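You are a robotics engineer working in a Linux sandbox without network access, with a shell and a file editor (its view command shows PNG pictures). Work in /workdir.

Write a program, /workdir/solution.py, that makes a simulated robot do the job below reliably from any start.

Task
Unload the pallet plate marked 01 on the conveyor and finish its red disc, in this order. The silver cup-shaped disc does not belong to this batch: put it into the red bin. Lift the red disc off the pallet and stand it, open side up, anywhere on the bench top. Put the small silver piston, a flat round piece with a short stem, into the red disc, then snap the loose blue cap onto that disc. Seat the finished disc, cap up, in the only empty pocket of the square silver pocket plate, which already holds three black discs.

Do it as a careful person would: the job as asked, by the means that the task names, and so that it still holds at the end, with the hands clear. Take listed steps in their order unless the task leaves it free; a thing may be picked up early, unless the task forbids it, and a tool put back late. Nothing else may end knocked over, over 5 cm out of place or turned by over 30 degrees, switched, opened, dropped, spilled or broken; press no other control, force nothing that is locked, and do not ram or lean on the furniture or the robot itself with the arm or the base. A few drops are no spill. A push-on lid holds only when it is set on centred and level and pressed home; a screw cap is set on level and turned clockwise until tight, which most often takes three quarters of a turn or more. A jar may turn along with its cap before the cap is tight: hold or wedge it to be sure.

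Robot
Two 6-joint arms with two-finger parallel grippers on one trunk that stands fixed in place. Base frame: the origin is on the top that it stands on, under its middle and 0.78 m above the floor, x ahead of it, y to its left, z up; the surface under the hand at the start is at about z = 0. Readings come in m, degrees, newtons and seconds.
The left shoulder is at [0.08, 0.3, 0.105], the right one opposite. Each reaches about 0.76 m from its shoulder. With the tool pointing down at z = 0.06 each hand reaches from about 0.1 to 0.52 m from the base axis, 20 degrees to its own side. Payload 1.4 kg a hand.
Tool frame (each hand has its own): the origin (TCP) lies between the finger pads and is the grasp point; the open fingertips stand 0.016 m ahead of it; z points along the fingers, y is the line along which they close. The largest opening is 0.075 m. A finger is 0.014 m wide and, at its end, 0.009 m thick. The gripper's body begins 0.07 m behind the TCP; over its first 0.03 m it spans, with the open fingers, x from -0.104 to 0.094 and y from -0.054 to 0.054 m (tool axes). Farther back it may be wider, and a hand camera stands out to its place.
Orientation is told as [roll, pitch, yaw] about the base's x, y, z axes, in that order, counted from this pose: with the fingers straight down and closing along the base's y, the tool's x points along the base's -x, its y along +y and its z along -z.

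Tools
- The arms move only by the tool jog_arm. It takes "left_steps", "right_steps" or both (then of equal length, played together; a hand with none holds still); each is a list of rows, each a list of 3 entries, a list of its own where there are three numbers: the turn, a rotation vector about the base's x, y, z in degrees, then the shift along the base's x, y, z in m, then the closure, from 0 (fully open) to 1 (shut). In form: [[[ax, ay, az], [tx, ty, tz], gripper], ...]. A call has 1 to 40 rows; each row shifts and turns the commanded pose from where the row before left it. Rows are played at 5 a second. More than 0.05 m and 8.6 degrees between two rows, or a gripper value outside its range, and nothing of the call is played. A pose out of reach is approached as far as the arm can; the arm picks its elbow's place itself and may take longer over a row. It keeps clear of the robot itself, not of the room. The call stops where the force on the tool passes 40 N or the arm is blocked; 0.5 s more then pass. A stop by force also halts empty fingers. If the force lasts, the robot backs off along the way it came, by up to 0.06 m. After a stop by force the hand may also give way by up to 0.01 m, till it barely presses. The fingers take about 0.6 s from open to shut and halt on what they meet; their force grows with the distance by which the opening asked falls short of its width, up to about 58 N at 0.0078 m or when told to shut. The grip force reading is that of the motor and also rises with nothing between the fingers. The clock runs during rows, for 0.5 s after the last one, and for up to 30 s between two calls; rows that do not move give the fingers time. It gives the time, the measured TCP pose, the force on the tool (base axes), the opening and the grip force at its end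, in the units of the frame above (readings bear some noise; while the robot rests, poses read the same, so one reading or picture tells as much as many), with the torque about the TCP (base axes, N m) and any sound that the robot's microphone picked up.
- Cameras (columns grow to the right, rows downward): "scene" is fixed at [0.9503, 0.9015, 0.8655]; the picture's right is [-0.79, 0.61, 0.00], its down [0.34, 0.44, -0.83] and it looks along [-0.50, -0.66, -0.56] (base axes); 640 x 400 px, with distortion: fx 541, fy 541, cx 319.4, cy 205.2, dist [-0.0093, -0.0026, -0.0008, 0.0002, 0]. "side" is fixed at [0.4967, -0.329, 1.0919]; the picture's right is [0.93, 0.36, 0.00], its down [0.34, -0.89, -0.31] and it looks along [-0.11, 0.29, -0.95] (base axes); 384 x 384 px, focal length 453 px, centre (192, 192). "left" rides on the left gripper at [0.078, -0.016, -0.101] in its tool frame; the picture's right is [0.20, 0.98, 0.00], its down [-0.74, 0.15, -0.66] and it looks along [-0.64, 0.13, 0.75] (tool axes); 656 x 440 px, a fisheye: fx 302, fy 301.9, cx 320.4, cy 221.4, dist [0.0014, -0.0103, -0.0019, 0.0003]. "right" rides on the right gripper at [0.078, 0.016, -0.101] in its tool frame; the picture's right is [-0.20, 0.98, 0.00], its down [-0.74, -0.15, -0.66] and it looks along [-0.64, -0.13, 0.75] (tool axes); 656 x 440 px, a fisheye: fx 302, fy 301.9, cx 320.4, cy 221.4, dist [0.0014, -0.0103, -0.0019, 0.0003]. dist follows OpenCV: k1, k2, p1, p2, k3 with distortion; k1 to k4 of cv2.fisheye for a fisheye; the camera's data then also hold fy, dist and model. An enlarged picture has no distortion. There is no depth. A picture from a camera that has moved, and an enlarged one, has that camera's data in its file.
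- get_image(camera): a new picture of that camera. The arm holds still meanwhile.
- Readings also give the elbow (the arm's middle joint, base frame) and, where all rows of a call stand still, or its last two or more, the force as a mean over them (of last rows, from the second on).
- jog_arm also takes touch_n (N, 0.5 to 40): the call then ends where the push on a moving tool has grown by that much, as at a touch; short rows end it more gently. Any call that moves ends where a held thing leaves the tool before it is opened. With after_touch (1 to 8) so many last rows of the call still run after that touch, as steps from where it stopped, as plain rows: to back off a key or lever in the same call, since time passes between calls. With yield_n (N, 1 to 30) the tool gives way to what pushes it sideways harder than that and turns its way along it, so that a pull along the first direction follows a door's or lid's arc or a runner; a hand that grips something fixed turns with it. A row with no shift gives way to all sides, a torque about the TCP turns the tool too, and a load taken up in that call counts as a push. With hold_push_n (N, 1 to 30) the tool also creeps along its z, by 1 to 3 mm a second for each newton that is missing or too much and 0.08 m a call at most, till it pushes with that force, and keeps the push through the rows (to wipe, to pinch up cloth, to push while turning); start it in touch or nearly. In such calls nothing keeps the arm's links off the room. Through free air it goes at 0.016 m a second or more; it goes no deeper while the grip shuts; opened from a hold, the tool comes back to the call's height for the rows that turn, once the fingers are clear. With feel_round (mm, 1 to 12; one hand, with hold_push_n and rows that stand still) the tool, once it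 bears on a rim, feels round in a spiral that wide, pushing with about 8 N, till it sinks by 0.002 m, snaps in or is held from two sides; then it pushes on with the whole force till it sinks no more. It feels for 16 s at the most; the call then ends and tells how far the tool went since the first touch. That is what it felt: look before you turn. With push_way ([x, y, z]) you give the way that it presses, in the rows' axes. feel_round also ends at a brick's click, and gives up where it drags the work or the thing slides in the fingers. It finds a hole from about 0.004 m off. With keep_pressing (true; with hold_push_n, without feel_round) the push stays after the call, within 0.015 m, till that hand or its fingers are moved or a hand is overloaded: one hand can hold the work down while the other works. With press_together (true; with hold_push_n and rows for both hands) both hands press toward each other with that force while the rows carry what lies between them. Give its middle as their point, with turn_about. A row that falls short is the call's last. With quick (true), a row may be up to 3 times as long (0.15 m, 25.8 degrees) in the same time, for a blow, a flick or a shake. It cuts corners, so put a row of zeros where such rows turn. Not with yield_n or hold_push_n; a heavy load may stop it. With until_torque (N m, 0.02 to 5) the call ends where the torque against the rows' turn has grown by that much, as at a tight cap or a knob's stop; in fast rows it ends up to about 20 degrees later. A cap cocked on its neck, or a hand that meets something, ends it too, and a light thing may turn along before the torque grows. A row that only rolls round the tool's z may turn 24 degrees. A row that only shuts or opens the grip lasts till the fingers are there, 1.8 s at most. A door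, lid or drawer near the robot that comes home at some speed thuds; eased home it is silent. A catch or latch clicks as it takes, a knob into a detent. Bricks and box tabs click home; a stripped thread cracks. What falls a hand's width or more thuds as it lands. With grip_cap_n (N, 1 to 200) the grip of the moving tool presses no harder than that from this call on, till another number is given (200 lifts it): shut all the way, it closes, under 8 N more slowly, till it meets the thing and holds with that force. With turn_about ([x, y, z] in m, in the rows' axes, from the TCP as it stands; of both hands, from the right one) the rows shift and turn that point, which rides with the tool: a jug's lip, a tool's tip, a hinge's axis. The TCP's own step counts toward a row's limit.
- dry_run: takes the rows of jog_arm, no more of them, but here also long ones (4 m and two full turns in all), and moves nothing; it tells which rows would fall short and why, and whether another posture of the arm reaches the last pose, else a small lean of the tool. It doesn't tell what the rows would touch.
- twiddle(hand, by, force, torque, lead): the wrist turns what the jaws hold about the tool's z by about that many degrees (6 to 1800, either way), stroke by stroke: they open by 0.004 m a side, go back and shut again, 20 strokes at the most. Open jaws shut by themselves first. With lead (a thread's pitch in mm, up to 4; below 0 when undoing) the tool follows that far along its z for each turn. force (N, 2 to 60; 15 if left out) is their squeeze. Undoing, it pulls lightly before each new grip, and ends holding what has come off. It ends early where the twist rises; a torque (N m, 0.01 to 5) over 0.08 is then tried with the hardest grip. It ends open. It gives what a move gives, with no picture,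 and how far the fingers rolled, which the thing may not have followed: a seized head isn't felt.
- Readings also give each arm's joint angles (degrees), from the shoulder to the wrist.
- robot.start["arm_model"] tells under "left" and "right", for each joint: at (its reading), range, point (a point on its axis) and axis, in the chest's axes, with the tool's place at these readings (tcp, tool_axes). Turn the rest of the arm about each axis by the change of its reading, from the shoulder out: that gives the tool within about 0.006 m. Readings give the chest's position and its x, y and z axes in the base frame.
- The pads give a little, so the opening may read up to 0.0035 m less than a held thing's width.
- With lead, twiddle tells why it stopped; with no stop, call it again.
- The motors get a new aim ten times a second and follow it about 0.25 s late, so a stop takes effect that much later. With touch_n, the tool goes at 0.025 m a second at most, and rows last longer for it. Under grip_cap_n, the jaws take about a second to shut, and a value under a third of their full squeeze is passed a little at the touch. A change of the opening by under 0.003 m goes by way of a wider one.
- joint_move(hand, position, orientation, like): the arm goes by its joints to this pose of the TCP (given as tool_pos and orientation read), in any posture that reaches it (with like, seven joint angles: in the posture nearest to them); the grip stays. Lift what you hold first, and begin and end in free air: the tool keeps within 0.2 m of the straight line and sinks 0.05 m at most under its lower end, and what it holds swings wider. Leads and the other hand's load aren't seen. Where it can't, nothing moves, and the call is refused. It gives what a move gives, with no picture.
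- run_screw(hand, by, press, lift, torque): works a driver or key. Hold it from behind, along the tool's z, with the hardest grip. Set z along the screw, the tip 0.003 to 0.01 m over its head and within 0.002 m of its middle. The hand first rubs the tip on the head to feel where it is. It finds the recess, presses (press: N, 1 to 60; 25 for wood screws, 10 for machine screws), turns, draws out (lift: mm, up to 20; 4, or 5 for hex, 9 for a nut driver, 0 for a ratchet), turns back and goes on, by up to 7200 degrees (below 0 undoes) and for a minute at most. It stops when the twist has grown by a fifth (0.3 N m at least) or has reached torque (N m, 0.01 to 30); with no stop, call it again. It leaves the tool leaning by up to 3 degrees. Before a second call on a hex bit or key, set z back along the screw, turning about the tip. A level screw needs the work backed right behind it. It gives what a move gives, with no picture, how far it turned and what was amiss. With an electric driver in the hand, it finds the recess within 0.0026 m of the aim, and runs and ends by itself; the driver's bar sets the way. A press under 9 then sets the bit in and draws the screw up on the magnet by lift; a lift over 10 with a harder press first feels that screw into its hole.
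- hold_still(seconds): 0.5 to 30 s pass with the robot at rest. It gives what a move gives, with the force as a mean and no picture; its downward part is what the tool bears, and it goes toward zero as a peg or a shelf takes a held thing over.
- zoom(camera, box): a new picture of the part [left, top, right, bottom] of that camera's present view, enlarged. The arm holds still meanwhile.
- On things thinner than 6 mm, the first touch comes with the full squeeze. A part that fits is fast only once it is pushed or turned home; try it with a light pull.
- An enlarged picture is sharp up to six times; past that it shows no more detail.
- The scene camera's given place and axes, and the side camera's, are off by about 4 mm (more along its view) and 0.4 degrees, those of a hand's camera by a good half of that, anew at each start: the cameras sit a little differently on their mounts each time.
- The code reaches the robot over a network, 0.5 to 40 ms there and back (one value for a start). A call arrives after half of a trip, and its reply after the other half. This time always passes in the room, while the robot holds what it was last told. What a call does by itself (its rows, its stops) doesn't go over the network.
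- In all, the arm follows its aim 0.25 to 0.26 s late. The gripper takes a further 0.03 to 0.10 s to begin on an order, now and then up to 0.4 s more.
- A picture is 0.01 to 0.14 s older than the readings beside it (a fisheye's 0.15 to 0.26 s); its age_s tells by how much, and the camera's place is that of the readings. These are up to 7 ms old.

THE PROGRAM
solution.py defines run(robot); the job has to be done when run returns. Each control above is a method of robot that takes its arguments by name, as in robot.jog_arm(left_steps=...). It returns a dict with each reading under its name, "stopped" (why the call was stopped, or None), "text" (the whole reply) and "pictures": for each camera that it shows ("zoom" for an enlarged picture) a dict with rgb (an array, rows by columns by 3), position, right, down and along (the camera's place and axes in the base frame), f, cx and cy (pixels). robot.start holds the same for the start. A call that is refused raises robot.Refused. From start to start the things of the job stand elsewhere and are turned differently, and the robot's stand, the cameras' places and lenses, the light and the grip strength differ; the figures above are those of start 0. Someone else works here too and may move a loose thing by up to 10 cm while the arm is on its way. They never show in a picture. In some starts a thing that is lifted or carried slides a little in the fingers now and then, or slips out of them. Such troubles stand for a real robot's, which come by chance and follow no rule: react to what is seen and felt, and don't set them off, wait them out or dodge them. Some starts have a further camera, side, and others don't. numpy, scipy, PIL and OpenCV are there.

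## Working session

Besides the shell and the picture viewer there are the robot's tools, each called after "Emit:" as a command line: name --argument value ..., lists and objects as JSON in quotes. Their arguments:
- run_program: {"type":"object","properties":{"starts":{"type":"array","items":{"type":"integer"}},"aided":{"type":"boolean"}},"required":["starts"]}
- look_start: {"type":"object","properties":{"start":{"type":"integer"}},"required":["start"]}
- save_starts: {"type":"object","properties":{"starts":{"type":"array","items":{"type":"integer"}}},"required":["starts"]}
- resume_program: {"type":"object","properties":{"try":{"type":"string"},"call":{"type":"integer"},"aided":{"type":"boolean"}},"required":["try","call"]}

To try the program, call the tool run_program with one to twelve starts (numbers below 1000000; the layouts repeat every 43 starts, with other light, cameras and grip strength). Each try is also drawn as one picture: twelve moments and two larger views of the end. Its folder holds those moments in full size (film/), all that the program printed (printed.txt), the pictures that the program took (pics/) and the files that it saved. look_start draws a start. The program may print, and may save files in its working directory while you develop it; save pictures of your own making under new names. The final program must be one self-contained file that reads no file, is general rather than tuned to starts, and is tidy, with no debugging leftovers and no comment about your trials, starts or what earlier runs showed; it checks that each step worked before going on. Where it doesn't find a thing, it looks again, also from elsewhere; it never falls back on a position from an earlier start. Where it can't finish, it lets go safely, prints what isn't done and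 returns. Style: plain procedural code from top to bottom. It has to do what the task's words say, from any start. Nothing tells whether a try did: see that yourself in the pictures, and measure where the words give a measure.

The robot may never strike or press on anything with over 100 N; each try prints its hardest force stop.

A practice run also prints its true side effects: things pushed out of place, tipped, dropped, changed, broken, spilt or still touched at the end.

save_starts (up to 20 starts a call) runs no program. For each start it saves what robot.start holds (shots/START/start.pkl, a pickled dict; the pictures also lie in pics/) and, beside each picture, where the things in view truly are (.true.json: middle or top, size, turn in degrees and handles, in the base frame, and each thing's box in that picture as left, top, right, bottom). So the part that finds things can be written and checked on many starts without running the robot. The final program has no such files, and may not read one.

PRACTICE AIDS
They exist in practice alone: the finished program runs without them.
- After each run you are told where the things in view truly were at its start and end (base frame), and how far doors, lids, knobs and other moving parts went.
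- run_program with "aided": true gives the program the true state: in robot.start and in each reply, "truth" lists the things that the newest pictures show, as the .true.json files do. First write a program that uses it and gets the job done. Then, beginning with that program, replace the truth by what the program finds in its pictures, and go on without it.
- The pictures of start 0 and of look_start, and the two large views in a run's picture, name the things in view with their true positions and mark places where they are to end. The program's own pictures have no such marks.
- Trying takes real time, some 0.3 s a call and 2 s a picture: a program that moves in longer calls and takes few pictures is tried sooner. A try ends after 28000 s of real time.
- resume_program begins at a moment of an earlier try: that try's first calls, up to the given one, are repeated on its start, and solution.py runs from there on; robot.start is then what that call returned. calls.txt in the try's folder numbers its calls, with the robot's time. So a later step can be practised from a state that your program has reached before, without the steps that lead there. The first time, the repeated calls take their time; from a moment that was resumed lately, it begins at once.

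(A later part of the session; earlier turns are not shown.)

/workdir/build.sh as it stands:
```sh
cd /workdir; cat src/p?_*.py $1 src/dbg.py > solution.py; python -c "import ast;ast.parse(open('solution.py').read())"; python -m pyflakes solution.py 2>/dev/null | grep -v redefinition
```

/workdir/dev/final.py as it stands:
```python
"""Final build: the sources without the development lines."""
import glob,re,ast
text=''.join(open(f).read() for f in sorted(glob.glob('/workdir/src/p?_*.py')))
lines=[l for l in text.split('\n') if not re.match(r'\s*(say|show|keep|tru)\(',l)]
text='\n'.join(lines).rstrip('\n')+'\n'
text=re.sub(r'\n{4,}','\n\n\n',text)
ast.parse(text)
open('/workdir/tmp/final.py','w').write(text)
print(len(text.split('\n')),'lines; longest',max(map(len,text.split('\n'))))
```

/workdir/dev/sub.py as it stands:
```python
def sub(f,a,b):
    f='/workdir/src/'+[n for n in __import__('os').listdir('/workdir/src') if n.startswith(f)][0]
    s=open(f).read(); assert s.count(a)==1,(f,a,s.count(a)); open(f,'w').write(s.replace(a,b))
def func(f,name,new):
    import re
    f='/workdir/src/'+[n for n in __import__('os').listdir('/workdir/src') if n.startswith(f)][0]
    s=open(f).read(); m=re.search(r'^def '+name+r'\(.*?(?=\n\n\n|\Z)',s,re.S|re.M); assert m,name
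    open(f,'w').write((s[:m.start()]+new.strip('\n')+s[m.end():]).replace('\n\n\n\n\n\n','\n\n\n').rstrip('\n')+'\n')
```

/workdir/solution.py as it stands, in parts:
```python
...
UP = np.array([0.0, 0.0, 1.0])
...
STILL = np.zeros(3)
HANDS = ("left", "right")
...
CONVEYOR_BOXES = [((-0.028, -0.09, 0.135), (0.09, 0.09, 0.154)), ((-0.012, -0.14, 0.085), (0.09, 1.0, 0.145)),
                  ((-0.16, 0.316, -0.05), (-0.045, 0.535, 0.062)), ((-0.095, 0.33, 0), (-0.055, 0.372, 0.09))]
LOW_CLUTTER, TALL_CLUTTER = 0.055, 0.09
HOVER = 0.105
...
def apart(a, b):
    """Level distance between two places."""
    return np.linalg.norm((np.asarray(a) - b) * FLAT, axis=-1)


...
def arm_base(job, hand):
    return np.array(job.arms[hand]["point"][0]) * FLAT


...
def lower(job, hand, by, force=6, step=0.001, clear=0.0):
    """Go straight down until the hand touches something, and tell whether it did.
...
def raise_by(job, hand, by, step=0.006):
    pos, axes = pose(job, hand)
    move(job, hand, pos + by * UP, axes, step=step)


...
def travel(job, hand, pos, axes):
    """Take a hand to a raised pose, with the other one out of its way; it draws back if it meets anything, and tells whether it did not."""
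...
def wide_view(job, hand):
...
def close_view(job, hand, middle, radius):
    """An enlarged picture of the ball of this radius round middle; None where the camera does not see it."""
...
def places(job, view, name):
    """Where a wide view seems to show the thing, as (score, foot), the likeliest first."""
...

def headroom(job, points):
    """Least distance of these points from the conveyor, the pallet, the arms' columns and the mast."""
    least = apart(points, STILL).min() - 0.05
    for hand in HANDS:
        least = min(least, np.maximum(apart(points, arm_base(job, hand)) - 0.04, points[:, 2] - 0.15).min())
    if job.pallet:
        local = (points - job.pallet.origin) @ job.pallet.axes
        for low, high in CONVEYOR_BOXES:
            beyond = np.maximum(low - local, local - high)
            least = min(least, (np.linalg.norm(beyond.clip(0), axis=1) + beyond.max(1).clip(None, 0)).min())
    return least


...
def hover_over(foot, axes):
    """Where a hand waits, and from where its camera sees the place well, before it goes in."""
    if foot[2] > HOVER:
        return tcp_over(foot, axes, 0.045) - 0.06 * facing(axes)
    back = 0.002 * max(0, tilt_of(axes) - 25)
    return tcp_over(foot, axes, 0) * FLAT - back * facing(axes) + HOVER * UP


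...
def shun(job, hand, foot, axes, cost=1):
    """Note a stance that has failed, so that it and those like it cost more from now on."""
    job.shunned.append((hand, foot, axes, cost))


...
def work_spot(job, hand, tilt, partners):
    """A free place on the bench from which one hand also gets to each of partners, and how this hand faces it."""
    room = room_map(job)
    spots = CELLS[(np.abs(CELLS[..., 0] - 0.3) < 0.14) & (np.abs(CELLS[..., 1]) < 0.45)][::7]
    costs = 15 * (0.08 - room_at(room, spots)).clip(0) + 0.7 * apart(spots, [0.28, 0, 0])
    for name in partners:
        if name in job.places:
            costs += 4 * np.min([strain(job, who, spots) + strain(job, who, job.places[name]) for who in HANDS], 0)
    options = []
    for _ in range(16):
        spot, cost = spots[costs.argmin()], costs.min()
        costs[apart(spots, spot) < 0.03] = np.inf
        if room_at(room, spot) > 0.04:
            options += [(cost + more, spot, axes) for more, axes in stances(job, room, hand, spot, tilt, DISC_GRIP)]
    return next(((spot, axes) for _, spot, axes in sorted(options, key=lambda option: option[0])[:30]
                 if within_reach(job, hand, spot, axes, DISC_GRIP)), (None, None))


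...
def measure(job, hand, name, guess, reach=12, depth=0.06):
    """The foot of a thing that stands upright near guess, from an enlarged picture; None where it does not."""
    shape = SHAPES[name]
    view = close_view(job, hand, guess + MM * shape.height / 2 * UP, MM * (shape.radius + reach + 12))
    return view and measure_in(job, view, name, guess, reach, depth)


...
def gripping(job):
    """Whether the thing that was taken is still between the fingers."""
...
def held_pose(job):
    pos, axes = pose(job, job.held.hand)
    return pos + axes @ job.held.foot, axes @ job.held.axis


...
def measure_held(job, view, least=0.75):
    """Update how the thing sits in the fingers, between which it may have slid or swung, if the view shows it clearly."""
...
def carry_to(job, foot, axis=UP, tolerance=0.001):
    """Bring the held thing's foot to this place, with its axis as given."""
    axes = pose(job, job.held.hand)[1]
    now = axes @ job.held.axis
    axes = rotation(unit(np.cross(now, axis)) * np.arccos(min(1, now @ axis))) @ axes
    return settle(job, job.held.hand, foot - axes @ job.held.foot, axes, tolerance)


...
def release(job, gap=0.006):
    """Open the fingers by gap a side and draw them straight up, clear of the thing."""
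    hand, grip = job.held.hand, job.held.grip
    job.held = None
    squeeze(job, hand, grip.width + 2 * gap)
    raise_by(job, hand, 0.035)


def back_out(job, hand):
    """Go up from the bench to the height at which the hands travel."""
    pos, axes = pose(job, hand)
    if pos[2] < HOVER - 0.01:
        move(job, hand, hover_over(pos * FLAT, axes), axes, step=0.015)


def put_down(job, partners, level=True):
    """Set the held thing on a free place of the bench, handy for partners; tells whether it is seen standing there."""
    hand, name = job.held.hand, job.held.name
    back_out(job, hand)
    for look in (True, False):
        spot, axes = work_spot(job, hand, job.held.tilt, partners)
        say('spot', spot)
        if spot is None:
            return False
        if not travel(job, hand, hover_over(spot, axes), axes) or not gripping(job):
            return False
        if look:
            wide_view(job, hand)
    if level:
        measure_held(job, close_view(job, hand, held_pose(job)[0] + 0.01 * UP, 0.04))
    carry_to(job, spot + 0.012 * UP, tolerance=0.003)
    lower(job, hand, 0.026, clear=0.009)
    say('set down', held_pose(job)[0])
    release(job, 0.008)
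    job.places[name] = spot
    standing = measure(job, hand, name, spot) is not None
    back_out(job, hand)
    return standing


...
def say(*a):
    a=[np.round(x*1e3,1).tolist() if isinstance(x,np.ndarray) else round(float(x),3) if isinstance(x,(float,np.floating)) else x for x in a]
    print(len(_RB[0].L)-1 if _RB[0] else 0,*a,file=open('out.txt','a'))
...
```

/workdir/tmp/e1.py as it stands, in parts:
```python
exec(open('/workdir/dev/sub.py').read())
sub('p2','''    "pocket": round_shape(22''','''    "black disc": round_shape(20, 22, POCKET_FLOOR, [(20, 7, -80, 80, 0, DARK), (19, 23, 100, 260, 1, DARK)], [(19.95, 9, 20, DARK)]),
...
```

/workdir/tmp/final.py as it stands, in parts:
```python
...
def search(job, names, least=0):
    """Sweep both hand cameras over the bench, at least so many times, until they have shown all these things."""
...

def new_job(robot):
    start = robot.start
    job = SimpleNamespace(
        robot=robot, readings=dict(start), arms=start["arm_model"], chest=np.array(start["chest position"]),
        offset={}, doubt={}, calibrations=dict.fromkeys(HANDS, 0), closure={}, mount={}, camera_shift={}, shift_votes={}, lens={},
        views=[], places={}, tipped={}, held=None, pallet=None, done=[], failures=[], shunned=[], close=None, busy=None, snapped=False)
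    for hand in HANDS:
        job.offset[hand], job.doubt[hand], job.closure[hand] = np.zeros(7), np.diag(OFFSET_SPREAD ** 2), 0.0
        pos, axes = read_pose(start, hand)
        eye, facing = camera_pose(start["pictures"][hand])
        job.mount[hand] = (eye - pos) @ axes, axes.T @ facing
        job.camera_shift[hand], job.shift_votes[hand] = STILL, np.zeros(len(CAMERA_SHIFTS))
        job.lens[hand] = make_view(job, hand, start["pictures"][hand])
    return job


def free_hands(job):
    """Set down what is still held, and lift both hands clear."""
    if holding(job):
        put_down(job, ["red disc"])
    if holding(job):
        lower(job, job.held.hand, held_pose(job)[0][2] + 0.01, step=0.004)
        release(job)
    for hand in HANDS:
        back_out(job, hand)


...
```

```bash
cd /workdir; cat > tmp/e.py <<'EOF'
exec(open('/workdir/dev/sub.py').read())
sub('p0','''LOW_CLUTTER, TALL_CLUTTER''','''ARM_FOOT_BOX = (-0.042, -0.102, -0.05), (0.042, 0.102, 0.066)
LOW_CLUTTER, TALL_CLUTTER''')
func('p4','headroom','''
def box_distance(points, low, high):
    """Least distance of these points from a box; below 0 where one lies in it."""
    beyond = np.maximum(low - points, points - high)
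    return (np.linalg.norm(beyond.clip(0), axis=1) + beyond.max(1).clip(None, 0)).min()


def headroom(job, points):
    """Least distance of these points from the conveyor, the pallet, the arms' feet and columns and the mast."""
    distances = [apart(points, STILL).min() - 0.05]
    for hand in HANDS:
        distances.append(np.maximum(apart(points, arm_base(job, hand)) - 0.04, points[:, 2] - 0.15).min())
        distances.append(box_distance(points - arm_base(job, hand), *ARM_FOOT_BOX))
    if job.pallet:
        distances += [box_distance((points - job.pallet.origin) @ job.pallet.axes, *box) for box in CONVEYOR_BOXES]
    return min(distances)
''')
sub('p4','''    options = []
    for _ in range(16):
        spot, cost''','''    for who, place, _, more in job.shunned:
        costs += more * (who == hand) * (apart(spots, place) < 0.04)
    options = []
    for _ in range(16):
        spot, cost''')
func('p6','put_down','''
def touch_down(job, partners, level):
    """Lower the held thing onto a free place of the bench, handy for partners; returns that place, or None if it did not get down."""
    hand = job.held.hand
    back_out(job, hand)
    for look in (True, False):
        spot, axes = work_spot(job, hand, job.held.tilt, partners)
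        say('spot', spot)
        if spot is None or not travel(job, hand, hover_over(spot, axes), axes) or not gripping(job):
            return None
        if look:
            wide_view(job, hand)
    if level:
        measure_held(job, close_view(job, hand, held_pose(job)[0] + 0.01 * UP, 0.04))
    carry_to(job, spot + 0.012 * UP, tolerance=0.003)
    lower(job, hand, 0.026, clear=0.009)
    say('set down', held_pose(job)[0])
    if held_pose(job)[0][2] < 0.015:
        return spot
    shun(job, hand, spot, axes, 3)
    raise_by(job, hand, 0.02)
    return None


def put_down(job, partners, level=True):
    """Set the held thing on the bench; tells whether it is seen standing there."""
    hand, name = job.held.hand, job.held.name
    for _ in range(3):
        spot = touch_down(job, partners, level) if gripping(job) else None
        if spot is not None:
            release(job, 0.008)
            job.places[name] = spot
            standing = measure(job, hand, name, spot) is not None
            back_out(job, hand)
            return standing
    return False
''')
EOF
python tmp/e.py; sh build.sh; python -c "import ast;ast.parse(open('solution.py').read())"
```

```text
(no output)
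```

Emit:
run_program --starts '[126,84,85,86,87,88,90,91]' --aided true

```text
start 126: the program ran to its end; ended at 325 s after 232 calls; force stops 0; side effects: none; picture: runs/048_start126/film.png
truly, at the start (base frame, m): disc middle [0.564, -0.065, 0.161], turned 0.0 degrees; rejects bin middle [0.399, -0.284, 0.025], turned -162.0 degrees; disc middle [0.564, 0.061, 0.161], turned 0.0 degrees; work bench top [0.225, 0.35, 0.0], turned 0.0 degrees; piston middle [0.246, 0.009, 0.008], turned 116.0 degrees; silver plate second pocket top [0.347, 0.026, 0.008], turned 0.0 degrees; conveyor stop button middle [0.432, 0.349, 0.06], slid to -0.0 (shut 0.0, open 0.004); emergency stop middle [0.49, 0.349, 0.081], slid to 0.0 (shut 0.0, open 0.008); conveyor start button middle [0.432, 0.388, 0.06], slid to -0.0 (shut 0.0, open 0.004); belt speed dial middle [0.441, 0.435, 0.064], turned to 0.0 degrees (shut -45.0, open 45.0); destination switch middle [0.443, 0.503, 0.064], turned to -45.0 degrees (shut -45.0, open 45.0); cap middle [0.25, -0.167, 0.004], turned 0.0 degrees; main switch middle [0.496, 0.503, 0.064], turned to 90.0 degrees (shut 0.0, open 90.0); parts scale middle [0.588, -0.4, 0.009], turned 0.0 degrees; disc tray middle [0.265, 0.5, 0.008], turned 0.0 degrees; disc middle [0.413, -0.04, 0.019], turned 0.0 degrees
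truly, at the end (base frame, m): disc middle [0.396, -0.286, 0.016], turned 8.0 degrees; rejects bin middle [0.399, -0.284, 0.025], turned -162.0 degrees; disc middle [0.347, 0.025, 0.021], turned 41.0 degrees; work bench top [0.225, 0.35, 0.0], turned 0.0 degrees; piston middle [0.347, 0.024, 0.021], turned 71.0 degrees; silver plate second pocket top [0.347, 0.026, 0.008], turned 0.0 degrees; disc tray middle [0.265, 0.5, 0.008], turned 0.0 degrees; belt speed dial middle [0.441, 0.435, 0.064], turned to 0.0 degrees (shut -45.0, open 45.0); conveyor start button middle [0.432, 0.388, 0.06], slid to -0.0 (shut 0.0, open 0.004); destination switch middle [0.443, 0.503, 0.064], turned to -45.0 degrees (shut -45.0, open 45.0); conveyor stop button middle [0.432, 0.349, 0.06], slid to -0.0 (shut 0.0, open 0.004); pallet gate middle [0.471, 0.6, 0.135], slid to 0.0 (shut 0.0, open 0.024); emergency stop middle [0.49, 0.349, 0.081], slid to 0.0 (shut 0.0, open 0.008); main switch middle [0.496, 0.503, 0.064], turned to 90.0 degrees (shut 0.0, open 90.0); measure button middle [0.336, 0.71, 0.027], slid to -0.0 (shut 0.0, open 0.004); parts scale middle [0.588, -0.4, 0.009], turned 0.0 degrees
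truly, parts that move: conveyor stop button slides from 0 (shut) to 4 (open) mm: -0 at the start, -0 to -0 on the way, -0 at the end; emergency stop slides from 0 (shut) to 8 (open) mm: 0 at the start, 0 to 0 on the way, 0 at the end; conveyor start button slides from 0 (shut) to 4 (open) mm: -0 at the start, -0 to -0 on the way, -0 at the end; belt speed dial turns from -45 (shut) to 45 (open) degrees: 0 at the start, 0 to 0 on the way, 0 at the end; destination switch turns from -45 (shut) to 45 (open) degrees: -45 at the start, -45 to -45 on the way, -45 at the end; main switch turns from 0 (shut) to 90 (open) degrees: 90 at the start, 90 to 90 on the way, 90 at the end; pallet gate slides from 0 (shut) to 24 (open) mm: 0 at the start, 0 to 0 on the way, 0 at the end; measure button slides from 0 (shut) to 4 (open) mm: -0 at the start, -0 to -0 on the way, -0 at the end

start 84: the program ran to its end; ended at 314 s after 240 calls; force stops 0; side effects: none; picture: runs/048_start84/film.png
truly, at the start (base frame, m): disc middle [0.564, -0.015, 0.161], turned 0.0 degrees; rejects bin middle [0.404, -0.256, 0.025], turned -100.0 degrees; disc middle [0.564, 0.111, 0.161], turned 0.0 degrees; work bench top [0.225, 0.4, 0.0], turned 0.0 degrees; piston middle [0.338, 0.16, 0.008], turned -121.0 degrees; silver plate second pocket top [0.496, 0.123, 0.008], turned 0.0 degrees; conveyor stop button middle [0.432, 0.399, 0.06], slid to -0.0 (shut 0.0, open 0.004); emergency stop middle [0.49, 0.399, 0.081], slid to 0.0 (shut 0.0, open 0.008); conveyor start button middle [0.432, 0.438, 0.06], slid to -0.0 (shut 0.0, open 0.004); belt speed dial middle [0.441, 0.485, 0.064], turned to 0.0 degrees (shut -45.0, open 45.0); parts scale middle [0.588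, -0.35, 0.009], turned 0.0 degrees; cap middle [0.562, 0.123, 0.031], turned 0.0 degrees; cap middle [0.399, -0.07, 0.004], turned 0.0 degrees; disc middle [0.562, 0.123, 0.019], turned 0.0 degrees; destination switch middle [0.443, 0.553, 0.064], turned to -45.0 degrees (shut -45.0, open 45.0); pocket plate middle [0.529, 0.09, 0.008], turned 0.0 degrees
truly, at the end (base frame, m): disc middle [0.388, -0.255, 0.016], turned -20.0 degrees; rejects bin middle [0.404, -0.256, 0.025], turned -100.0 degrees; disc middle [0.494, 0.124, 0.021], turned -9.0 degrees; work bench top [0.225, 0.4, 0.0], turned 0.0 degrees; piston middle [0.494, 0.124, 0.021], turned -68.0 degrees; silver plate second pocket top [0.496, 0.123, 0.008], turned 0.0 degrees; disc tray middle [0.265, 0.55, 0.008], turned 0.0 degrees; conveyor start button middle [0.432, 0.438, 0.06], slid to -0.0 (shut 0.0, open 0.004); conveyor stop button middle [0.432, 0.399, 0.06], slid to -0.0 (shut 0.0, open 0.004); belt speed dial middle [0.441, 0.485, 0.064], turned to 0.0 degrees (shut -45.0, open 45.0); destination switch middle [0.443, 0.553, 0.064], turned to -45.0 degrees (shut -45.0, open 45.0); emergency stop middle [0.49, 0.399, 0.081], slid to 0.0 (shut 0.0, open 0.008); main switch middle [0.496, 0.553, 0.064], turned to 90.0 degrees (shut 0.0, open 90.0); pallet gate middle [0.471, 0.65, 0.135], slid to 0.0 (shut 0.0, open 0.024); measure button middle [0.336, 0.76, 0.027], slid to -0.0 (shut 0.0, open 0.004); parts scale middle [0.588, -0.35, 0.009], turned 0.0 degrees
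truly, parts that move: conveyor stop button slides from 0 (shut) to 4 (open) mm: -0 at the start, -0 to -0 on the way, -0 at the end; emergency stop slides from 0 (shut) to 8 (open) mm: 0 at the start, 0 to 0 on the way, 0 at the end; conveyor start button slides from 0 (shut) to 4 (open) mm: -0 at the start, -0 to -0 on the way, -0 at the end; belt speed dial turns from -45 (shut) to 45 (open) degrees: 0 at the start, 0 to 0 on the way, 0 at the end; destination switch turns from -45 (shut) to 45 (open) degrees: -45 at the start, -45 to -45 on the way, -45 at the end; main switch turns from 0 (shut) to 90 (open) degrees: 90 at the start, 90 to 90 on the way, 90 at the end; pallet gate slides from 0 (shut) to 24 (open) mm: 0 at the start, 0 to 0 on the way, 0 at the end; measure button slides from 0 (shut) to 4 (open) mm: -0 at the start, -0 to -0 on the way, -0 at the end

start 85: the program ran to its end; ended at 263 s after 194 calls; force stops 0; side effects: none; picture: runs/048_start85/film.png
truly, at the start (base frame, m): disc middle [0.514, -0.015, 0.161], turned 0.0 degrees; rejects bin middle [0.194, -0.168, 0.025], turned 20.0 degrees; disc middle [0.514, 0.111, 0.161], turned 0.0 degrees; work bench top [0.175, 0.4, 0.0], turned 0.0 degrees; piston middle [0.225, 0.159, 0.008], turned 88.0 degrees; silver plate second pocket top [0.297, 0.174, 0.008], turned 0.0 degrees; emergency stop middle [0.44, 0.399, 0.081], slid to 0.0 (shut 0.0, open 0.008); conveyor stop button middle [0.382, 0.399, 0.06], slid to -0.0 (shut 0.0, open 0.004); conveyor start button middle [0.382, 0.438, 0.06], slid to -0.0 (shut 0.0, open 0.004); cap middle [0.363, 0.174, 0.031], turned 0.0 degrees; disc middle [0.363, 0.174, 0.019], turned 0.0 degrees; parts scale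 middle [0.538, -0.35, 0.009], turned 0.0 degrees; belt speed dial middle [0.391, 0.485, 0.064], turned to 0.0 degrees (shut -45.0, open 45.0); pocket plate middle [0.33, 0.141, 0.008], turned 0.0 degrees; disc middle [0.363, 0.108, 0.019], turned 0.0 degrees; disc middle [0.297, 0.108, 0.019], turned 0.0 degrees
truly, at the end (base frame, m): disc middle [0.186, -0.162, 0.016], turned -24.0 degrees; rejects bin middle [0.194, -0.168, 0.025], turned 20.0 degrees; disc middle [0.296, 0.174, 0.021], turned -3.0 degrees; work bench top [0.175, 0.4, 0.0], turned 0.0 degrees; piston middle [0.295, 0.174, 0.021], turned 147.0 degrees; silver plate second pocket top [0.297, 0.174, 0.008], turned 0.0 degrees; conveyor start button middle [0.382, 0.438, 0.06], slid to -0.0 (shut 0.0, open 0.004); conveyor stop button middle [0.382, 0.399, 0.06], slid to -0.0 (shut 0.0, open 0.004); belt speed dial middle [0.391, 0.485, 0.064], turned to 0.0 degrees (shut -45.0, open 45.0); disc tray middle [0.215, 0.55, 0.008], turned 0.0 degrees; destination switch middle [0.393, 0.553, 0.064], turned to -45.0 degrees (shut -45.0, open 45.0); emergency stop middle [0.44, 0.399, 0.081], slid to 0.0 (shut 0.0, open 0.008); main switch middle [0.446, 0.553, 0.064], turned to 90.0 degrees (shut 0.0, open 90.0); cap middle [0.296, 0.174, 0.033], turned 38.0 degrees; cap middle [0.363, 0.174, 0.031], turned 0.0 degrees; disc middle [0.363, 0.174, 0.019], turned 0.0 degrees
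truly, parts that move: emergency stop slides from 0 (shut) to 8 (open) mm: 0 at the start, 0 to 0 on the way, 0 at the end; conveyor stop button slides from 0 (shut) to 4 (open) mm: -0 at the start, -0 to -0 on the way, -0 at the end; conveyor start button slides from 0 (shut) to 4 (open) mm: -0 at the start, -0 to -0 on the way, -0 at the end; belt speed dial turns from -45 (shut) to 45 (open) degrees: 0 at the start, 0 to 0 on the way, 0 at the end; parts scale tare button slides from 0 (shut) to 2 (open) mm: -0 at the start, -0 to -0 on the way, -0 at the end; destination switch turns from -45 (shut) to 45 (open) degrees: -45 at the start, -45 to -45 on the way, -45 at the end; main switch turns from 0 (shut) to 90 (open) degrees: 90 at the start, 90 to 90 on the way, 90 at the end; pallet gate slides from 0 (shut) to 24 (open) mm: 0 at the start, 0 to 0 on the way, 0 at the end

start 86: the program ran to its end; ended at 379 s after 264 calls; force stops 0; side effects: none; picture: runs/048_start86/film.png
truly, at the start (base frame, m): disc middle [0.564, -0.015, 0.161], turned 0.0 degrees; rejects bin middle [0.306, -0.375, 0.025], turned 162.0 degrees; disc middle [0.564, 0.111, 0.161], turned 0.0 degrees; work bench top [0.225, 0.4, 0.0], turned 0.0 degrees; piston middle [0.416, 0.05, 0.008], turned 5.0 degrees; silver plate second pocket top [0.347, -0.049, 0.008], turned 0.0 degrees; conveyor stop button middle [0.432, 0.399, 0.06], slid to -0.0 (shut 0.0, open 0.004); emergency stop middle [0.49, 0.399, 0.081], slid to 0.0 (shut 0.0, open 0.008); conveyor start button middle [0.432, 0.438, 0.06], slid to -0.0 (shut 0.0, open 0.004); belt speed dial middle [0.441, 0.485, 0.064], turned to 0.0 degrees (shut -45.0, open 45.0); cap middle [0.25,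 -0.242, 0.004], turned 0.0 degrees; disc middle [0.413, -0.115, 0.019], turned 0.0 degrees; disc middle [0.347, -0.115, 0.019], turned 0.0 degrees; parts scale middle [0.588, -0.35, 0.009], turned 0.0 degrees; pocket plate middle [0.38, -0.082, 0.008], turned 0.0 degrees; destination switch middle [0.443, 0.553, 0.064], turned to -45.0 degrees (shut -45.0, open 45.0)
truly, at the end (base frame, m): disc middle [0.29, -0.371, 0.016], turned -46.0 degrees; rejects bin middle [0.306, -0.375, 0.025], turned 162.0 degrees; disc middle [0.346, -0.05, 0.021], turned -57.0 degrees; work bench top [0.225, 0.4, 0.0], turned 0.0 degrees; piston middle [0.345, -0.05, 0.021], turned 33.0 degrees; silver plate second pocket top [0.346, -0.05, 0.008], turned 1.0 degrees; disc tray middle [0.265, 0.55, 0.008], turned 0.0 degrees; conveyor start button middle [0.432, 0.438, 0.06], slid to -0.0 (shut 0.0, open 0.004); conveyor stop button middle [0.432, 0.399, 0.06], slid to -0.0 (shut 0.0, open 0.004); belt speed dial middle [0.441, 0.485, 0.064], turned to 0.0 degrees (shut -45.0, open 45.0); destination switch middle [0.443, 0.553, 0.064], turned to -45.0 degrees (shut -45.0, open 45.0); emergency stop middle [0.49, 0.399, 0.081], slid to 0.0 (shut 0.0, open 0.008); main switch middle [0.496, 0.553, 0.064], turned to 90.0 degrees (shut 0.0, open 90.0); pallet gate middle [0.471, 0.65, 0.135], slid to 0.0 (shut 0.0, open 0.024); disc middle [0.347, -0.116, 0.019], turned 0.0 degrees; disc middle [0.413, -0.115, 0.019], turned 1.0 degrees
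truly, parts that move: conveyor stop button slides from 0 (shut) to 4 (open) mm: -0 at the start, -0 to -0 on the way, -0 at the end; emergency stop slides from 0 (shut) to 8 (open) mm: 0 at the start, 0 to 0 on the way, 0 at the end; conveyor start button slides from 0 (shut) to 4 (open) mm: -0 at the start, -0 to -0 on the way, -0 at the end; belt speed dial turns from -45 (shut) to 45 (open) degrees: 0 at the start, 0 to 0 on the way, 0 at the end; destination switch turns from -45 (shut) to 45 (open) degrees: -45 at the start, -45 to -45 on the way, -45 at the end; main switch turns from 0 (shut) to 90 (open) degrees: 90 at the start, 90 to 90 on the way, 90 at the end; pallet gate slides from 0 (shut) to 24 (open) mm: 0 at the start, 0 to 0 on the way, 0 at the end; measure button slides from 0 (shut) to 4 (open) mm: -0 at the start, -0 to -0 on the way, -0 at the end

start 87: the program ran to its end; ended at 300 s after 202 calls; force stops 0; side effects: none; picture: runs/048_start87/film.png
truly, at the start (base frame, m): disc middle [0.564, -0.015, 0.161], turned 0.0 degrees; rejects bin middle [0.479, -0.17, 0.025], turned 171.0 degrees; disc middle [0.564, 0.111, 0.161], turned 0.0 degrees; work bench top [0.225, 0.4, 0.0], turned 0.0 degrees; piston middle [0.404, 0.262, 0.008], turned -87.0 degrees; silver plate second pocket top [0.53, 0.123, 0.008], turned 0.0 degrees; conveyor stop button middle [0.432, 0.399, 0.06], slid to -0.0 (shut 0.0, open 0.004); emergency stop middle [0.49, 0.399, 0.081], slid to 0.0 (shut 0.0, open 0.008); conveyor start button middle [0.432, 0.438, 0.06], slid to -0.0 (shut 0.0, open 0.004); belt speed dial middle [0.441, 0.485, 0.064], turned to 0.0 degrees (shut -45.0, open 45.0); parts scale middle [0.588,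 -0.35, 0.009], turned 0.0 degrees; cap middle [0.433, -0.07, 0.004], turned 0.0 degrees; destination switch middle [0.443, 0.553, 0.064], turned to -45.0 degrees (shut -45.0, open 45.0); main switch middle [0.496, 0.553, 0.064], turned to 90.0 degrees (shut 0.0, open 90.0); cap middle [0.596, 0.123, 0.031], turned 0.0 degrees; disc middle [0.596, 0.123, 0.019], turned 0.0 degrees
truly, at the end (base frame, m): disc middle [0.466, -0.171, 0.016], turned -9.0 degrees; rejects bin middle [0.479, -0.17, 0.025], turned 171.0 degrees; disc middle [0.528, 0.124, 0.021], turned -1.0 degrees; work bench top [0.225, 0.4, 0.0], turned 0.0 degrees; piston middle [0.528, 0.124, 0.021], turned -91.0 degrees; silver plate second pocket top [0.529, 0.123, 0.008], turned 0.0 degrees; disc tray middle [0.265, 0.55, 0.008], turned 0.0 degrees; conveyor start button middle [0.432, 0.438, 0.06], slid to -0.0 (shut 0.0, open 0.004); conveyor stop button middle [0.432, 0.399, 0.06], slid to -0.0 (shut 0.0, open 0.004); belt speed dial middle [0.441, 0.485, 0.064], turned to 0.0 degrees (shut -45.0, open 45.0); emergency stop middle [0.49, 0.399, 0.081], slid to 0.0 (shut 0.0, open 0.008); parts scale middle [0.588, -0.35, 0.009], turned 0.0 degrees
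truly, parts that move: conveyor stop button slides from 0 (shut) to 4 (open) mm: -0 at the start, -0 to -0 on the way, -0 at the end; emergency stop slides from 0 (shut) to 8 (open) mm: 0 at the start, 0 to 0 on the way, 0 at the end; conveyor start button slides from 0 (shut) to 4 (open) mm: -0 at the start, -0 to -0 on the way, -0 at the end; belt speed dial turns from -45 (shut) to 45 (open) degrees: 0 at the start, 0 to 0 on the way, 0 at the end; destination switch turns from -45 (shut) to 45 (open) degrees: -45 at the start, -45 to -45 on the way, -45 at the end; main switch turns from 0 (shut) to 90 (open) degrees: 90 at the start, 90 to 90 on the way, 90 at the end; parts scale tare button slides from 0 (shut) to 2 (open) mm: -0 at the start, -0 to -0 on the way, -0 at the end; pallet gate slides from 0 (shut) to 24 (open) mm: 0 at the start, 0 to 0 on the way, 0 at the end

start 88: the program ran to its end; ended at 261 s after 189 calls; force stops 0; side effects: none; picture: runs/048_start88/film.png
truly, at the start (base frame, m): disc middle [0.564, -0.065, 0.161], turned 0.0 degrees; rejects bin middle [0.384, -0.297, 0.025], turned -100.0 degrees; disc middle [0.564, 0.061, 0.161], turned 0.0 degrees; work bench top [0.225, 0.35, 0.0], turned 0.0 degrees; piston middle [0.278, 0.037, 0.008], turned 115.0 degrees; silver plate second pocket top [0.347, -0.056, 0.008], turned 0.0 degrees; conveyor stop button middle [0.432, 0.349, 0.06], slid to -0.0 (shut 0.0, open 0.004); emergency stop middle [0.49, 0.349, 0.081], slid to 0.0 (shut 0.0, open 0.008); conveyor start button middle [0.432, 0.388, 0.06], slid to -0.0 (shut 0.0, open 0.004); belt speed dial middle [0.441, 0.435, 0.064], turned to 0.0 degrees (shut -45.0, open 45.0); cap middle [0.25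, -0.249, 0.004], turned 0.0 degrees; disc middle [0.413, -0.122, 0.019], turned 0.0 degrees; disc middle [0.347, -0.122, 0.019], turned 0.0 degrees; destination switch middle [0.443, 0.503, 0.064], turned to -45.0 degrees (shut -45.0, open 45.0); main switch middle [0.496, 0.503, 0.064], turned to 90.0 degrees (shut 0.0, open 90.0); pocket plate middle [0.38, -0.089, 0.008], turned 0.0 degrees
truly, at the end (base frame, m): disc middle [0.37, -0.294, 0.016], turned -40.0 degrees; rejects bin middle [0.384, -0.297, 0.025], turned -100.0 degrees; disc middle [0.345, -0.057, 0.021], turned 9.0 degrees; work bench top [0.225, 0.35, 0.0], turned 0.0 degrees; piston middle [0.345, -0.057, 0.021], turned 99.0 degrees; silver plate second pocket top [0.347, -0.056, 0.008], turned 0.0 degrees; disc tray middle [0.265, 0.5, 0.008], turned 0.0 degrees; belt speed dial middle [0.441, 0.435, 0.064], turned to 0.0 degrees (shut -45.0, open 45.0); conveyor start button middle [0.432, 0.388, 0.06], slid to -0.0 (shut 0.0, open 0.004); destination switch middle [0.443, 0.503, 0.064], turned to -45.0 degrees (shut -45.0, open 45.0); conveyor stop button middle [0.432, 0.349, 0.06], slid to -0.0 (shut 0.0, open 0.004); pallet gate middle [0.471, 0.6, 0.135], slid to 0.0 (shut 0.0, open 0.024); emergency stop middle [0.49, 0.349, 0.081], slid to 0.0 (shut 0.0, open 0.008); main switch middle [0.496, 0.503, 0.064], turned to 90.0 degrees (shut 0.0, open 90.0); measure button middle [0.336, 0.71, 0.027], slid to -0.0 (shut 0.0, open 0.004); disc middle [0.347, -0.122, 0.019], turned 0.0 degrees
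truly, parts that move: conveyor stop button slides from 0 (shut) to 4 (open) mm: -0 at the start, -0 to -0 on the way, -0 at the end; emergency stop slides from 0 (shut) to 8 (open) mm: 0 at the start, 0 to 0 on the way, 0 at the end; conveyor start button slides from 0 (shut) to 4 (open) mm: -0 at the start, -0 to -0 on the way, -0 at the end; belt speed dial turns from -45 (shut) to 45 (open) degrees: 0 at the start, 0 to 0 on the way, 0 at the end; destination switch turns from -45 (shut) to 45 (open) degrees: -45 at the start, -45 to -45 on the way, -45 at the end; main switch turns from 0 (shut) to 90 (open) degrees: 90 at the start, 90 to 90 on the way, 90 at the end; pallet gate slides from 0 (shut) to 24 (open) mm: 0 at the start, 0 to 0 on the way, 0 at the end; measure button slides from 0 (shut) to 4 (open) mm: -0 at the start, -0 to -0 on the way, -0 at the end

start 90: the program ran to its end; ended at 332 s after 234 calls; force stops 0; side effects: none; picture: runs/048_start90/film.png
truly, at the start (base frame, m): disc middle [0.564, -0.015, 0.161], turned 0.0 degrees; rejects bin middle [0.422, -0.331, 0.025], turned -94.0 degrees; disc middle [0.564, 0.111, 0.161], turned 0.0 degrees; work bench top [0.225, 0.4, 0.0], turned 0.0 degrees; piston middle [0.257, 0.314, 0.008], turned -152.0 degrees; silver plate second pocket top [0.347, 0.086, 0.008], turned 0.0 degrees; conveyor stop button middle [0.432, 0.399, 0.06], slid to -0.0 (shut 0.0, open 0.004); emergency stop middle [0.49, 0.399, 0.081], slid to 0.0 (shut 0.0, open 0.008); conveyor start button middle [0.432, 0.438, 0.06], slid to -0.0 (shut 0.0, open 0.004); belt speed dial middle [0.441, 0.485, 0.064], turned to 0.0 degrees (shut -45.0, open 45.0); cap middle [0.413, 0.086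, 0.031], turned 0.0 degrees; parts scale middle [0.588, -0.35, 0.009], turned 0.0 degrees; disc middle [0.413, 0.086, 0.019], turned 0.0 degrees; destination switch middle [0.443, 0.553, 0.064], turned to -45.0 degrees (shut -45.0, open 45.0); pocket plate middle [0.38, 0.053, 0.008], turned 0.0 degrees; cap middle [0.25, -0.107, 0.004], turned 0.0 degrees
truly, at the end (base frame, m): disc middle [0.404, -0.329, 0.016], turned -34.0 degrees; rejects bin middle [0.422, -0.331, 0.025], turned -94.0 degrees; disc middle [0.348, 0.086, 0.021], turned -23.0 degrees; work bench top [0.225, 0.4, 0.0], turned 0.0 degrees; piston middle [0.348, 0.086, 0.021], turned -115.0 degrees; silver plate second pocket top [0.347, 0.086, 0.008], turned 0.0 degrees; disc tray middle [0.265, 0.55, 0.008], turned 0.0 degrees; conveyor start button middle [0.432, 0.438, 0.06], slid to -0.0 (shut 0.0, open 0.004); conveyor stop button middle [0.432, 0.399, 0.06], slid to -0.0 (shut 0.0, open 0.004); belt speed dial middle [0.441, 0.485, 0.064], turned to 0.0 degrees (shut -45.0, open 45.0); destination switch middle [0.443, 0.553, 0.064], turned to -45.0 degrees (shut -45.0, open 45.0); emergency stop middle [0.49, 0.399, 0.081], slid to 0.0 (shut 0.0, open 0.008); main switch middle [0.496, 0.553, 0.064], turned to 90.0 degrees (shut 0.0, open 90.0); pallet gate middle [0.471, 0.65, 0.135], slid to 0.0 (shut 0.0, open 0.024); measure button middle [0.336, 0.76, 0.027], slid to -0.0 (shut 0.0, open 0.004); cap middle [0.348, 0.086, 0.033], turned 29.0 degrees
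truly, parts that move: conveyor stop button slides from 0 (shut) to 4 (open) mm: -0 at the start, -0 to -0 on the way, -0 at the end; emergency stop slides from 0 (shut) to 8 (open) mm: 0 at the start, 0 to 0 on the way, 0 at the end; conveyor start button slides from 0 (shut) to 4 (open) mm: -0 at the start, -0 to -0 on the way, -0 at the end; belt speed dial turns from -45 (shut) to 45 (open) degrees: 0 at the start, 0 to 0 on the way, 0 at the end; destination switch turns from -45 (shut) to 45 (open) degrees: -45 at the start, -45 to -45 on the way, -45 at the end; main switch turns from 0 (shut) to 90 (open) degrees: 90 at the start, 90 to 90 on the way, 90 at the end; pallet gate slides from 0 (shut) to 24 (open) mm: 0 at the start, 0 to 0 on the way, 0 at the end; measure button slides from 0 (shut) to 4 (open) mm: -0 at the start, -0 to -0 on the way, -0 at the end

start 91: the program ran to its end; ended at 285 s after 201 calls; force stops 0; side effects: none; picture: runs/048_start91/film.png
truly, at the start (base frame, m): disc middle [0.564, -0.065, 0.161], turned 0.0 degrees; rejects bin middle [0.383, -0.287, 0.025], turned -49.0 degrees; disc middle [0.564, 0.061, 0.161], turned 0.0 degrees; work bench top [0.225, 0.35, 0.0], turned 0.0 degrees; piston middle [0.206, 0.074, 0.008], turned 1.0 degrees; silver plate second pocket top [0.294, 0.073, 0.008], turned 0.0 degrees; conveyor stop button middle [0.432, 0.349, 0.06], slid to -0.0 (shut 0.0, open 0.004); emergency stop middle [0.49, 0.349, 0.081], slid to 0.0 (shut 0.0, open 0.008); conveyor start button middle [0.432, 0.388, 0.06], slid to -0.0 (shut 0.0, open 0.004); belt speed dial middle [0.441, 0.435, 0.064], turned to 0.0 degrees (shut -45.0, open 45.0); destination switch middle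 [0.443, 0.503, 0.064], turned to -45.0 degrees (shut -45.0, open 45.0); main switch middle [0.496, 0.503, 0.064], turned to 90.0 degrees (shut 0.0, open 90.0); parts scale middle [0.588, -0.4, 0.009], turned 0.0 degrees; cap middle [0.36, 0.073, 0.031], turned 0.0 degrees; disc middle [0.36, 0.073, 0.019], turned 0.0 degrees; disc tray middle [0.265, 0.5, 0.008], turned 0.0 degrees
truly, at the end (base frame, m): disc middle [0.373, -0.284, 0.016], turned -50.0 degrees; rejects bin middle [0.383, -0.287, 0.025], turned -49.0 degrees; disc middle [0.293, 0.074, 0.021], turned 78.0 degrees; work bench top [0.225, 0.35, 0.0], turned 0.0 degrees; piston middle [0.292, 0.074, 0.021], turned 21.0 degrees; silver plate second pocket top [0.294, 0.073, 0.008], turned 0.0 degrees; disc tray middle [0.265, 0.5, 0.008], turned 0.0 degrees; belt speed dial middle [0.441, 0.435, 0.064], turned to 0.0 degrees (shut -45.0, open 45.0); conveyor start button middle [0.432, 0.388, 0.06], slid to -0.0 (shut 0.0, open 0.004); destination switch middle [0.443, 0.503, 0.064], turned to -45.0 degrees (shut -45.0, open 45.0); conveyor stop button middle [0.432, 0.349, 0.06], slid to -0.0 (shut 0.0, open 0.004); pallet gate middle [0.471, 0.6, 0.135], slid to 0.0 (shut 0.0, open 0.024); emergency stop middle [0.49, 0.349, 0.081], slid to 0.0 (shut 0.0, open 0.008); main switch middle [0.496, 0.503, 0.064], turned to 90.0 degrees (shut 0.0, open 90.0); cap middle [0.293, 0.074, 0.033], turned 45.0 degrees; parts scale middle [0.588, -0.4, 0.009], turned 0.0 degrees
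truly, parts that move: conveyor stop button slides from 0 (shut) to 4 (open) mm: -0 at the start, -0 to -0 on the way, -0 at the end; emergency stop slides from 0 (shut) to 8 (open) mm: 0 at the start, 0 to 0 on the way, 0 at the end; conveyor start button slides from 0 (shut) to 4 (open) mm: -0 at the start, -0 to -0 on the way, -0 at the end; belt speed dial turns from -45 (shut) to 45 (open) degrees: 0 at the start, 0 to 0 on the way, 0 at the end; destination switch turns from -45 (shut) to 45 (open) degrees: -45 at the start, -45 to -45 on the way, -45 at the end; main switch turns from 0 (shut) to 90 (open) degrees: 90 at the start, 90 to 90 on the way, 90 at the end; pallet gate slides from 0 (shut) to 24 (open) mm: 0 at the start, 0 to 0 on the way, 0 at the end; measure button slides from 0 (shut) to 4 (open) mm: -0 at the start, -0 to -0 on the way, -0 at the end
```

```bash
cd /workdir; python dev/sum.py 048; python dev/final.py
```

```text
048_start126 13:DISCARD 36:thud 39:LOST-silver 39:DISCARD 80:STAND down 105:INSERT tip7 149:SNAP cap6.9T 191:SEAT pk[-1.7,0.2,4.1]3.578 | 232 calls 451s
048_start84 11:DISCARD 35:risk1.0 42:STAND down 66:INSERT 76:BUMP-piston 78:INSERT tip5 tip6 tip6 160:SNAP cap5.7T 201:SEAT pk[-0.9,-0.4,2.7]3.396 | 240 calls 417s
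048_start85 10:DISCARD 42:STAND down 65:INSERT tip7 110:SNAP cap5.1F pressT 156:SEAT pk[-2.3,1.0,5.2]3.804 | 194 calls 357s
048_start86 10:DISCARD 35:risk1.0 42:STAND down 67:INSERT 77:BUMP-piston 79:INSERT 86:risk1.5 91:risk0.9 down down tip8 184:SNAP cap5.2F pressT 226:SEAT pk[-3.7,0.1,7.1]4.139 | 264 calls 473s
048_start87 10:DISCARD 18:DISCARD 42:risk1.0 49:STAND down 73:INSERT tip8 118:SNAP cap5.4F pressT 164:SEAT pk[-0.3,-0.4,3.1]4.5 | 202 calls 393s
048_start88 10:DISCARD 42:STAND down 70:INSERT tip8 115:SNAP cap7.1T 153:SEAT pk[-0.2,-1.1,3.8]4.065 | 189 calls 347s
048_start90 10:DISCARD 34:risk1.0 41:STAND down 65:INSERT down tip8 144:SNAP cap3.0F pressT 197:SEAT pk[2.0,-1.1,1.3]3.923 | 234 calls 430s
048_start91 10:DISCARD 41:STAND down 64:INSERT tip9 110:SNAP cap3.9F pressT 158:SEAT pk[0.6,-1.1,2.2]4.5 | 201 calls 388s
1688 lines; longest 143
```

```bash
cd /workdir; for r in 03 04; do python dev/sum.py $r; done | grep -E "LOST|thud" | cut -c1-330; echo; for r in 03 04; do python dev/sum.py $r; done | wc -l
```

```text
030_start20 36:LOST-red 53:turn 62:reach down blk | 203 calls 576s
032_start20 31:thud 32:LOST-red blk 80:STOP(80 # stopped in row [-3.8,-3.8) 99:STOP(99 # stopped in row [-4.4,-5.1) 117:STOP(117 # stopped in row [-3.5,-2.) 135:STOP(135 # stopped in row [-3.3,-4.) 152:STOP(152 # stopped in row [-4.2,-2.) 170:STOP(170 # stopped in row [-4.0,-4.) 174:reach 181:reach 182:reach 183:reach 185:reach 
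033_start11 10:DISCARD 31:thud 34:LOST-silver 34:DISCARD 57:turn down 100:STAND down 122:INSERT 133:BUMP-piston 135:INSERT tip7 188:SNAP cap4.1F pressT 252:SEAT pk[3.4,-3.2,0.2] | 292 calls 1039s
033_start16 12:DISCARD 44:STAND 57:thud 58:LOST-red 58:STAND 63:STAND 63:STAND | 64 calls 204s
034_start16 11:DISCARD 42:STAND down 63:INSERT 89:thud 90:LOST-piston 90:INSERT down tip8 179:SNAP cap5.5F pressT 226:SEAT pk[2.0,-1.2,-0.3] | 264 calls 2753s
034_start19 13:DISCARD 45:STAND down 67:INSERT tip9 113:SNAP cap4.3F centre pressT 174:SEAT 195:LOST-finished 195:SEAT 224:LOST-finished 224:SEAT pk[1.1,4.2,1.5] | 273 calls 2741s
034_start23 13:DISCARD 38:risk0.9 45:STAND 59:thud 60:LOST-red 60:STAND 69:INSERT tip8 117:SNAP cap5.4F pressT 163:SEAT pk[1.1,-0.5,2.9] | 200 calls 2369s
034_start29 12:DISCARD 44:STAND down 68:INSERT 93:LOST-piston 93:INSERT tip9 149:SNAP cap6.5T 183:SEAT pk[0.7,-1.9,11.2] | 227 calls 2576s
035_start35 24:DISCARD 45:thud 48:LOST-silver 48:DISCARD 83:STAND down 107:INSERT tip9 153:SNAP cap4.6F pressT 198:SEAT pk[-1.3,-1.4,4.5] | 237 calls 630s
035_start37 19:DISCARD 50:STAND 67:reach 68:reach down 72:STAND 89:INSERT tip8 135:SNAP blk cap9.0F 176:SEAT 196:LOST-finished 196:SEAT pk[2.2,2.2,0.8] | 237 calls 666s
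035_start39 20:DISCARD 51:STAND 64:thud 65:LOST-red 65:STAND 74:INSERT blk 79:reach blk blk blk blk 92:risk0.9 93:reach blk 95:reach blk 97:reach blk 108:reach 109:reach 109:BUMP-piston 111:INSERT blk 116:risk0.9 117:reach 122:risk1.0 123:reach blk 125:risk1.0 126:reach 127:reach 130:risk1.1 131:reach 132:reach 133:reach 135:rea
039_start64 13:DISCARD 44:STAND down 70:INSERT tip8 130:SNAP cap5.8T 167:SEAT pk[3.6,3.1,4.2] 213:LOST-finished 213:SEAT pk[1.2,0.2,3.1] | 268 calls 652s
041_start3 14:DISCARD 37:thud 40:risk0.8 40:LOST-silver 40:DISCARD 71:STAND 85:LOST-red 85:STAND 95:INSERT 98:risk3.2 107:risk2.9 112:risk6.1 113:risk1.9 117:risk2.1 down blk 192:BUMP-piston 194:INSERT tip8 242:SNAP 262:thud 265:LOST-cap 265:SNAP cap5.4F pressT 315:SEAT 316:risk1.4 321:risk1.7 327:risk3.3 330:risk2.4 335:risk2.4
041_start51 13:DISCARD 46:STAND 60:thud 61:LOST-red 61:STAND 71:INSERT 81:BUMP-piston 83:INSERT tip9 135:SNAP cap5.9F pressT 180:SEAT pk[0.8,1.0,0.5]4.5 | 217 calls 566s
043_start58 15:DISCARD 46:STAND down 71:INSERT tip7 123:SNAP 146:LOST-cap 146:SNAP cap5.8F pressT 206:SEAT pk[2.8,-1.5,0.2]4.081 | 243 calls 498s
044_start65 10:DISCARD 31:LOST-silver 31:DISCARD 46:thud 75:STAND down 98:INSERT tip9 145:SNAP cap6.9T 190:SEAT pk[-0.1,0.9,3.9]4.5 | 235 calls 536s
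045_start66 11:DISCARD 32:thud 34:LOST-silver 34:DISCARD 65:risk1.1 72:STAND down 98:INSERT down tip8 182:SNAP cap0.8F pressT 230:SEAT pk[4.8,-3.7,0.1]4.5 | 269 calls 530s
045_start67 11:DISCARD 33:thud 36:LOST-silver 36:DISCARD 68:STAND down 93:INSERT 113:thud 116:LOST-piston 116:INSERT tip9 175:SNAP 197:LOST-cap 197:SNAP 208:risk0.8 cap5.7F pressT 252:SEAT pk[20.4,-10.0,19.2]4.5 down 319:SEAT pk[-0.1,5.5,6.0]4.5 | 358 calls 726s
045_start69 13:DISCARD 45:STAND 58:thud 59:LOST-red 59:STAND 69:INSERT 79:BUMP-piston 81:INSERT 89:risk0.9 94:risk1.5 105:missed 108:INSERT tip4 tip3 tip9 189:SNAP cap3.8F centre pressT 243:SEAT pk[-0.1,0.3,5.1]4.421 | 281 calls 507s
048_start126 13:DISCARD 36:thud 39:LOST-silver 39:DISCARD 80:STAND down 105:INSERT tip7 149:SNAP cap6.9T 191:SEAT pk[-1.7,0.2,4.1]3.578 | 232 calls 451s

112
```

```bash
cd /workdir; cat > dev/lint.py <<'EOF'
import ast,re,sys,builtins
src=open('/workdir/tmp/final.py').read(); t=ast.parse(src)
top={}
for n in t.body:
    if isinstance(n,ast.FunctionDef): top[n.name]=n
    elif isinstance(n,ast.Assign):
        for x in ast.walk(n):
            if isinstance(x,ast.Name) and isinstance(x.ctx,ast.Store): top[x.id]=n
    elif isinstance(n,(ast.Import,ast.ImportFrom)):
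        for a in n.names: top[a.asname or a.name]=n
loads=[x.id for x in ast.walk(t) if isinstance(x,ast.Name) and isinstance(x.ctx,ast.Load)]
print('unused top:',[k for k in top if k not in loads and k!='run'])
for n in t.body:
    if isinstance(n,ast.FunctionDef):
        st={x.id for x in ast.walk(n) if isinstance(x,ast.Name) and isinstance(x.ctx,ast.Store)}|{x.arg for x in ast.walk(n) if isinstance(x,ast.arg)}|{x.name for x in ast.walk(n) if isinstance(x,ast.FunctionDef) and x is not n}
        ld={x.id for x in ast.walk(n) if isinstance(x,ast.Name) and isinstance(x.ctx,ast.Load)}
        u=st-ld-{'_'}
        if u: print(n.name,'unused',u)
        m=ld-st-set(top)-set(dir(builtins))
        if m: print(n.name,'UNDEFINED',m)
        sh=st&set(top)
        if sh: print(n.name,'shadows',sh)
attrs_set=set(re.findall(r'\b(\w+)=',src[src.index('def new_job'):src.index('def free_hands')]))
print('job attrs unused',[a for a in attrs_set if not re.search(r'job\.'+a+r'\b',src)])
print('long lines',sum(len(l)>130 for l in src.split('\n')))
EOF
python dev/lint.py
```

```text
unused top: []
forward shadows {'shift'}
play shadows {'shift'}
settle shadows {'facing'}
drum shadows {'ring'}
rough_foot shadows {'sight'}
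pixels_per_mm shadows {'spans'}
peaks shadows {'places'}
coloured_places unused {'patches', 'count'}
bin_places unused {'count'}
new_job shadows {'facing'}
job attrs unused []
long lines 25
```

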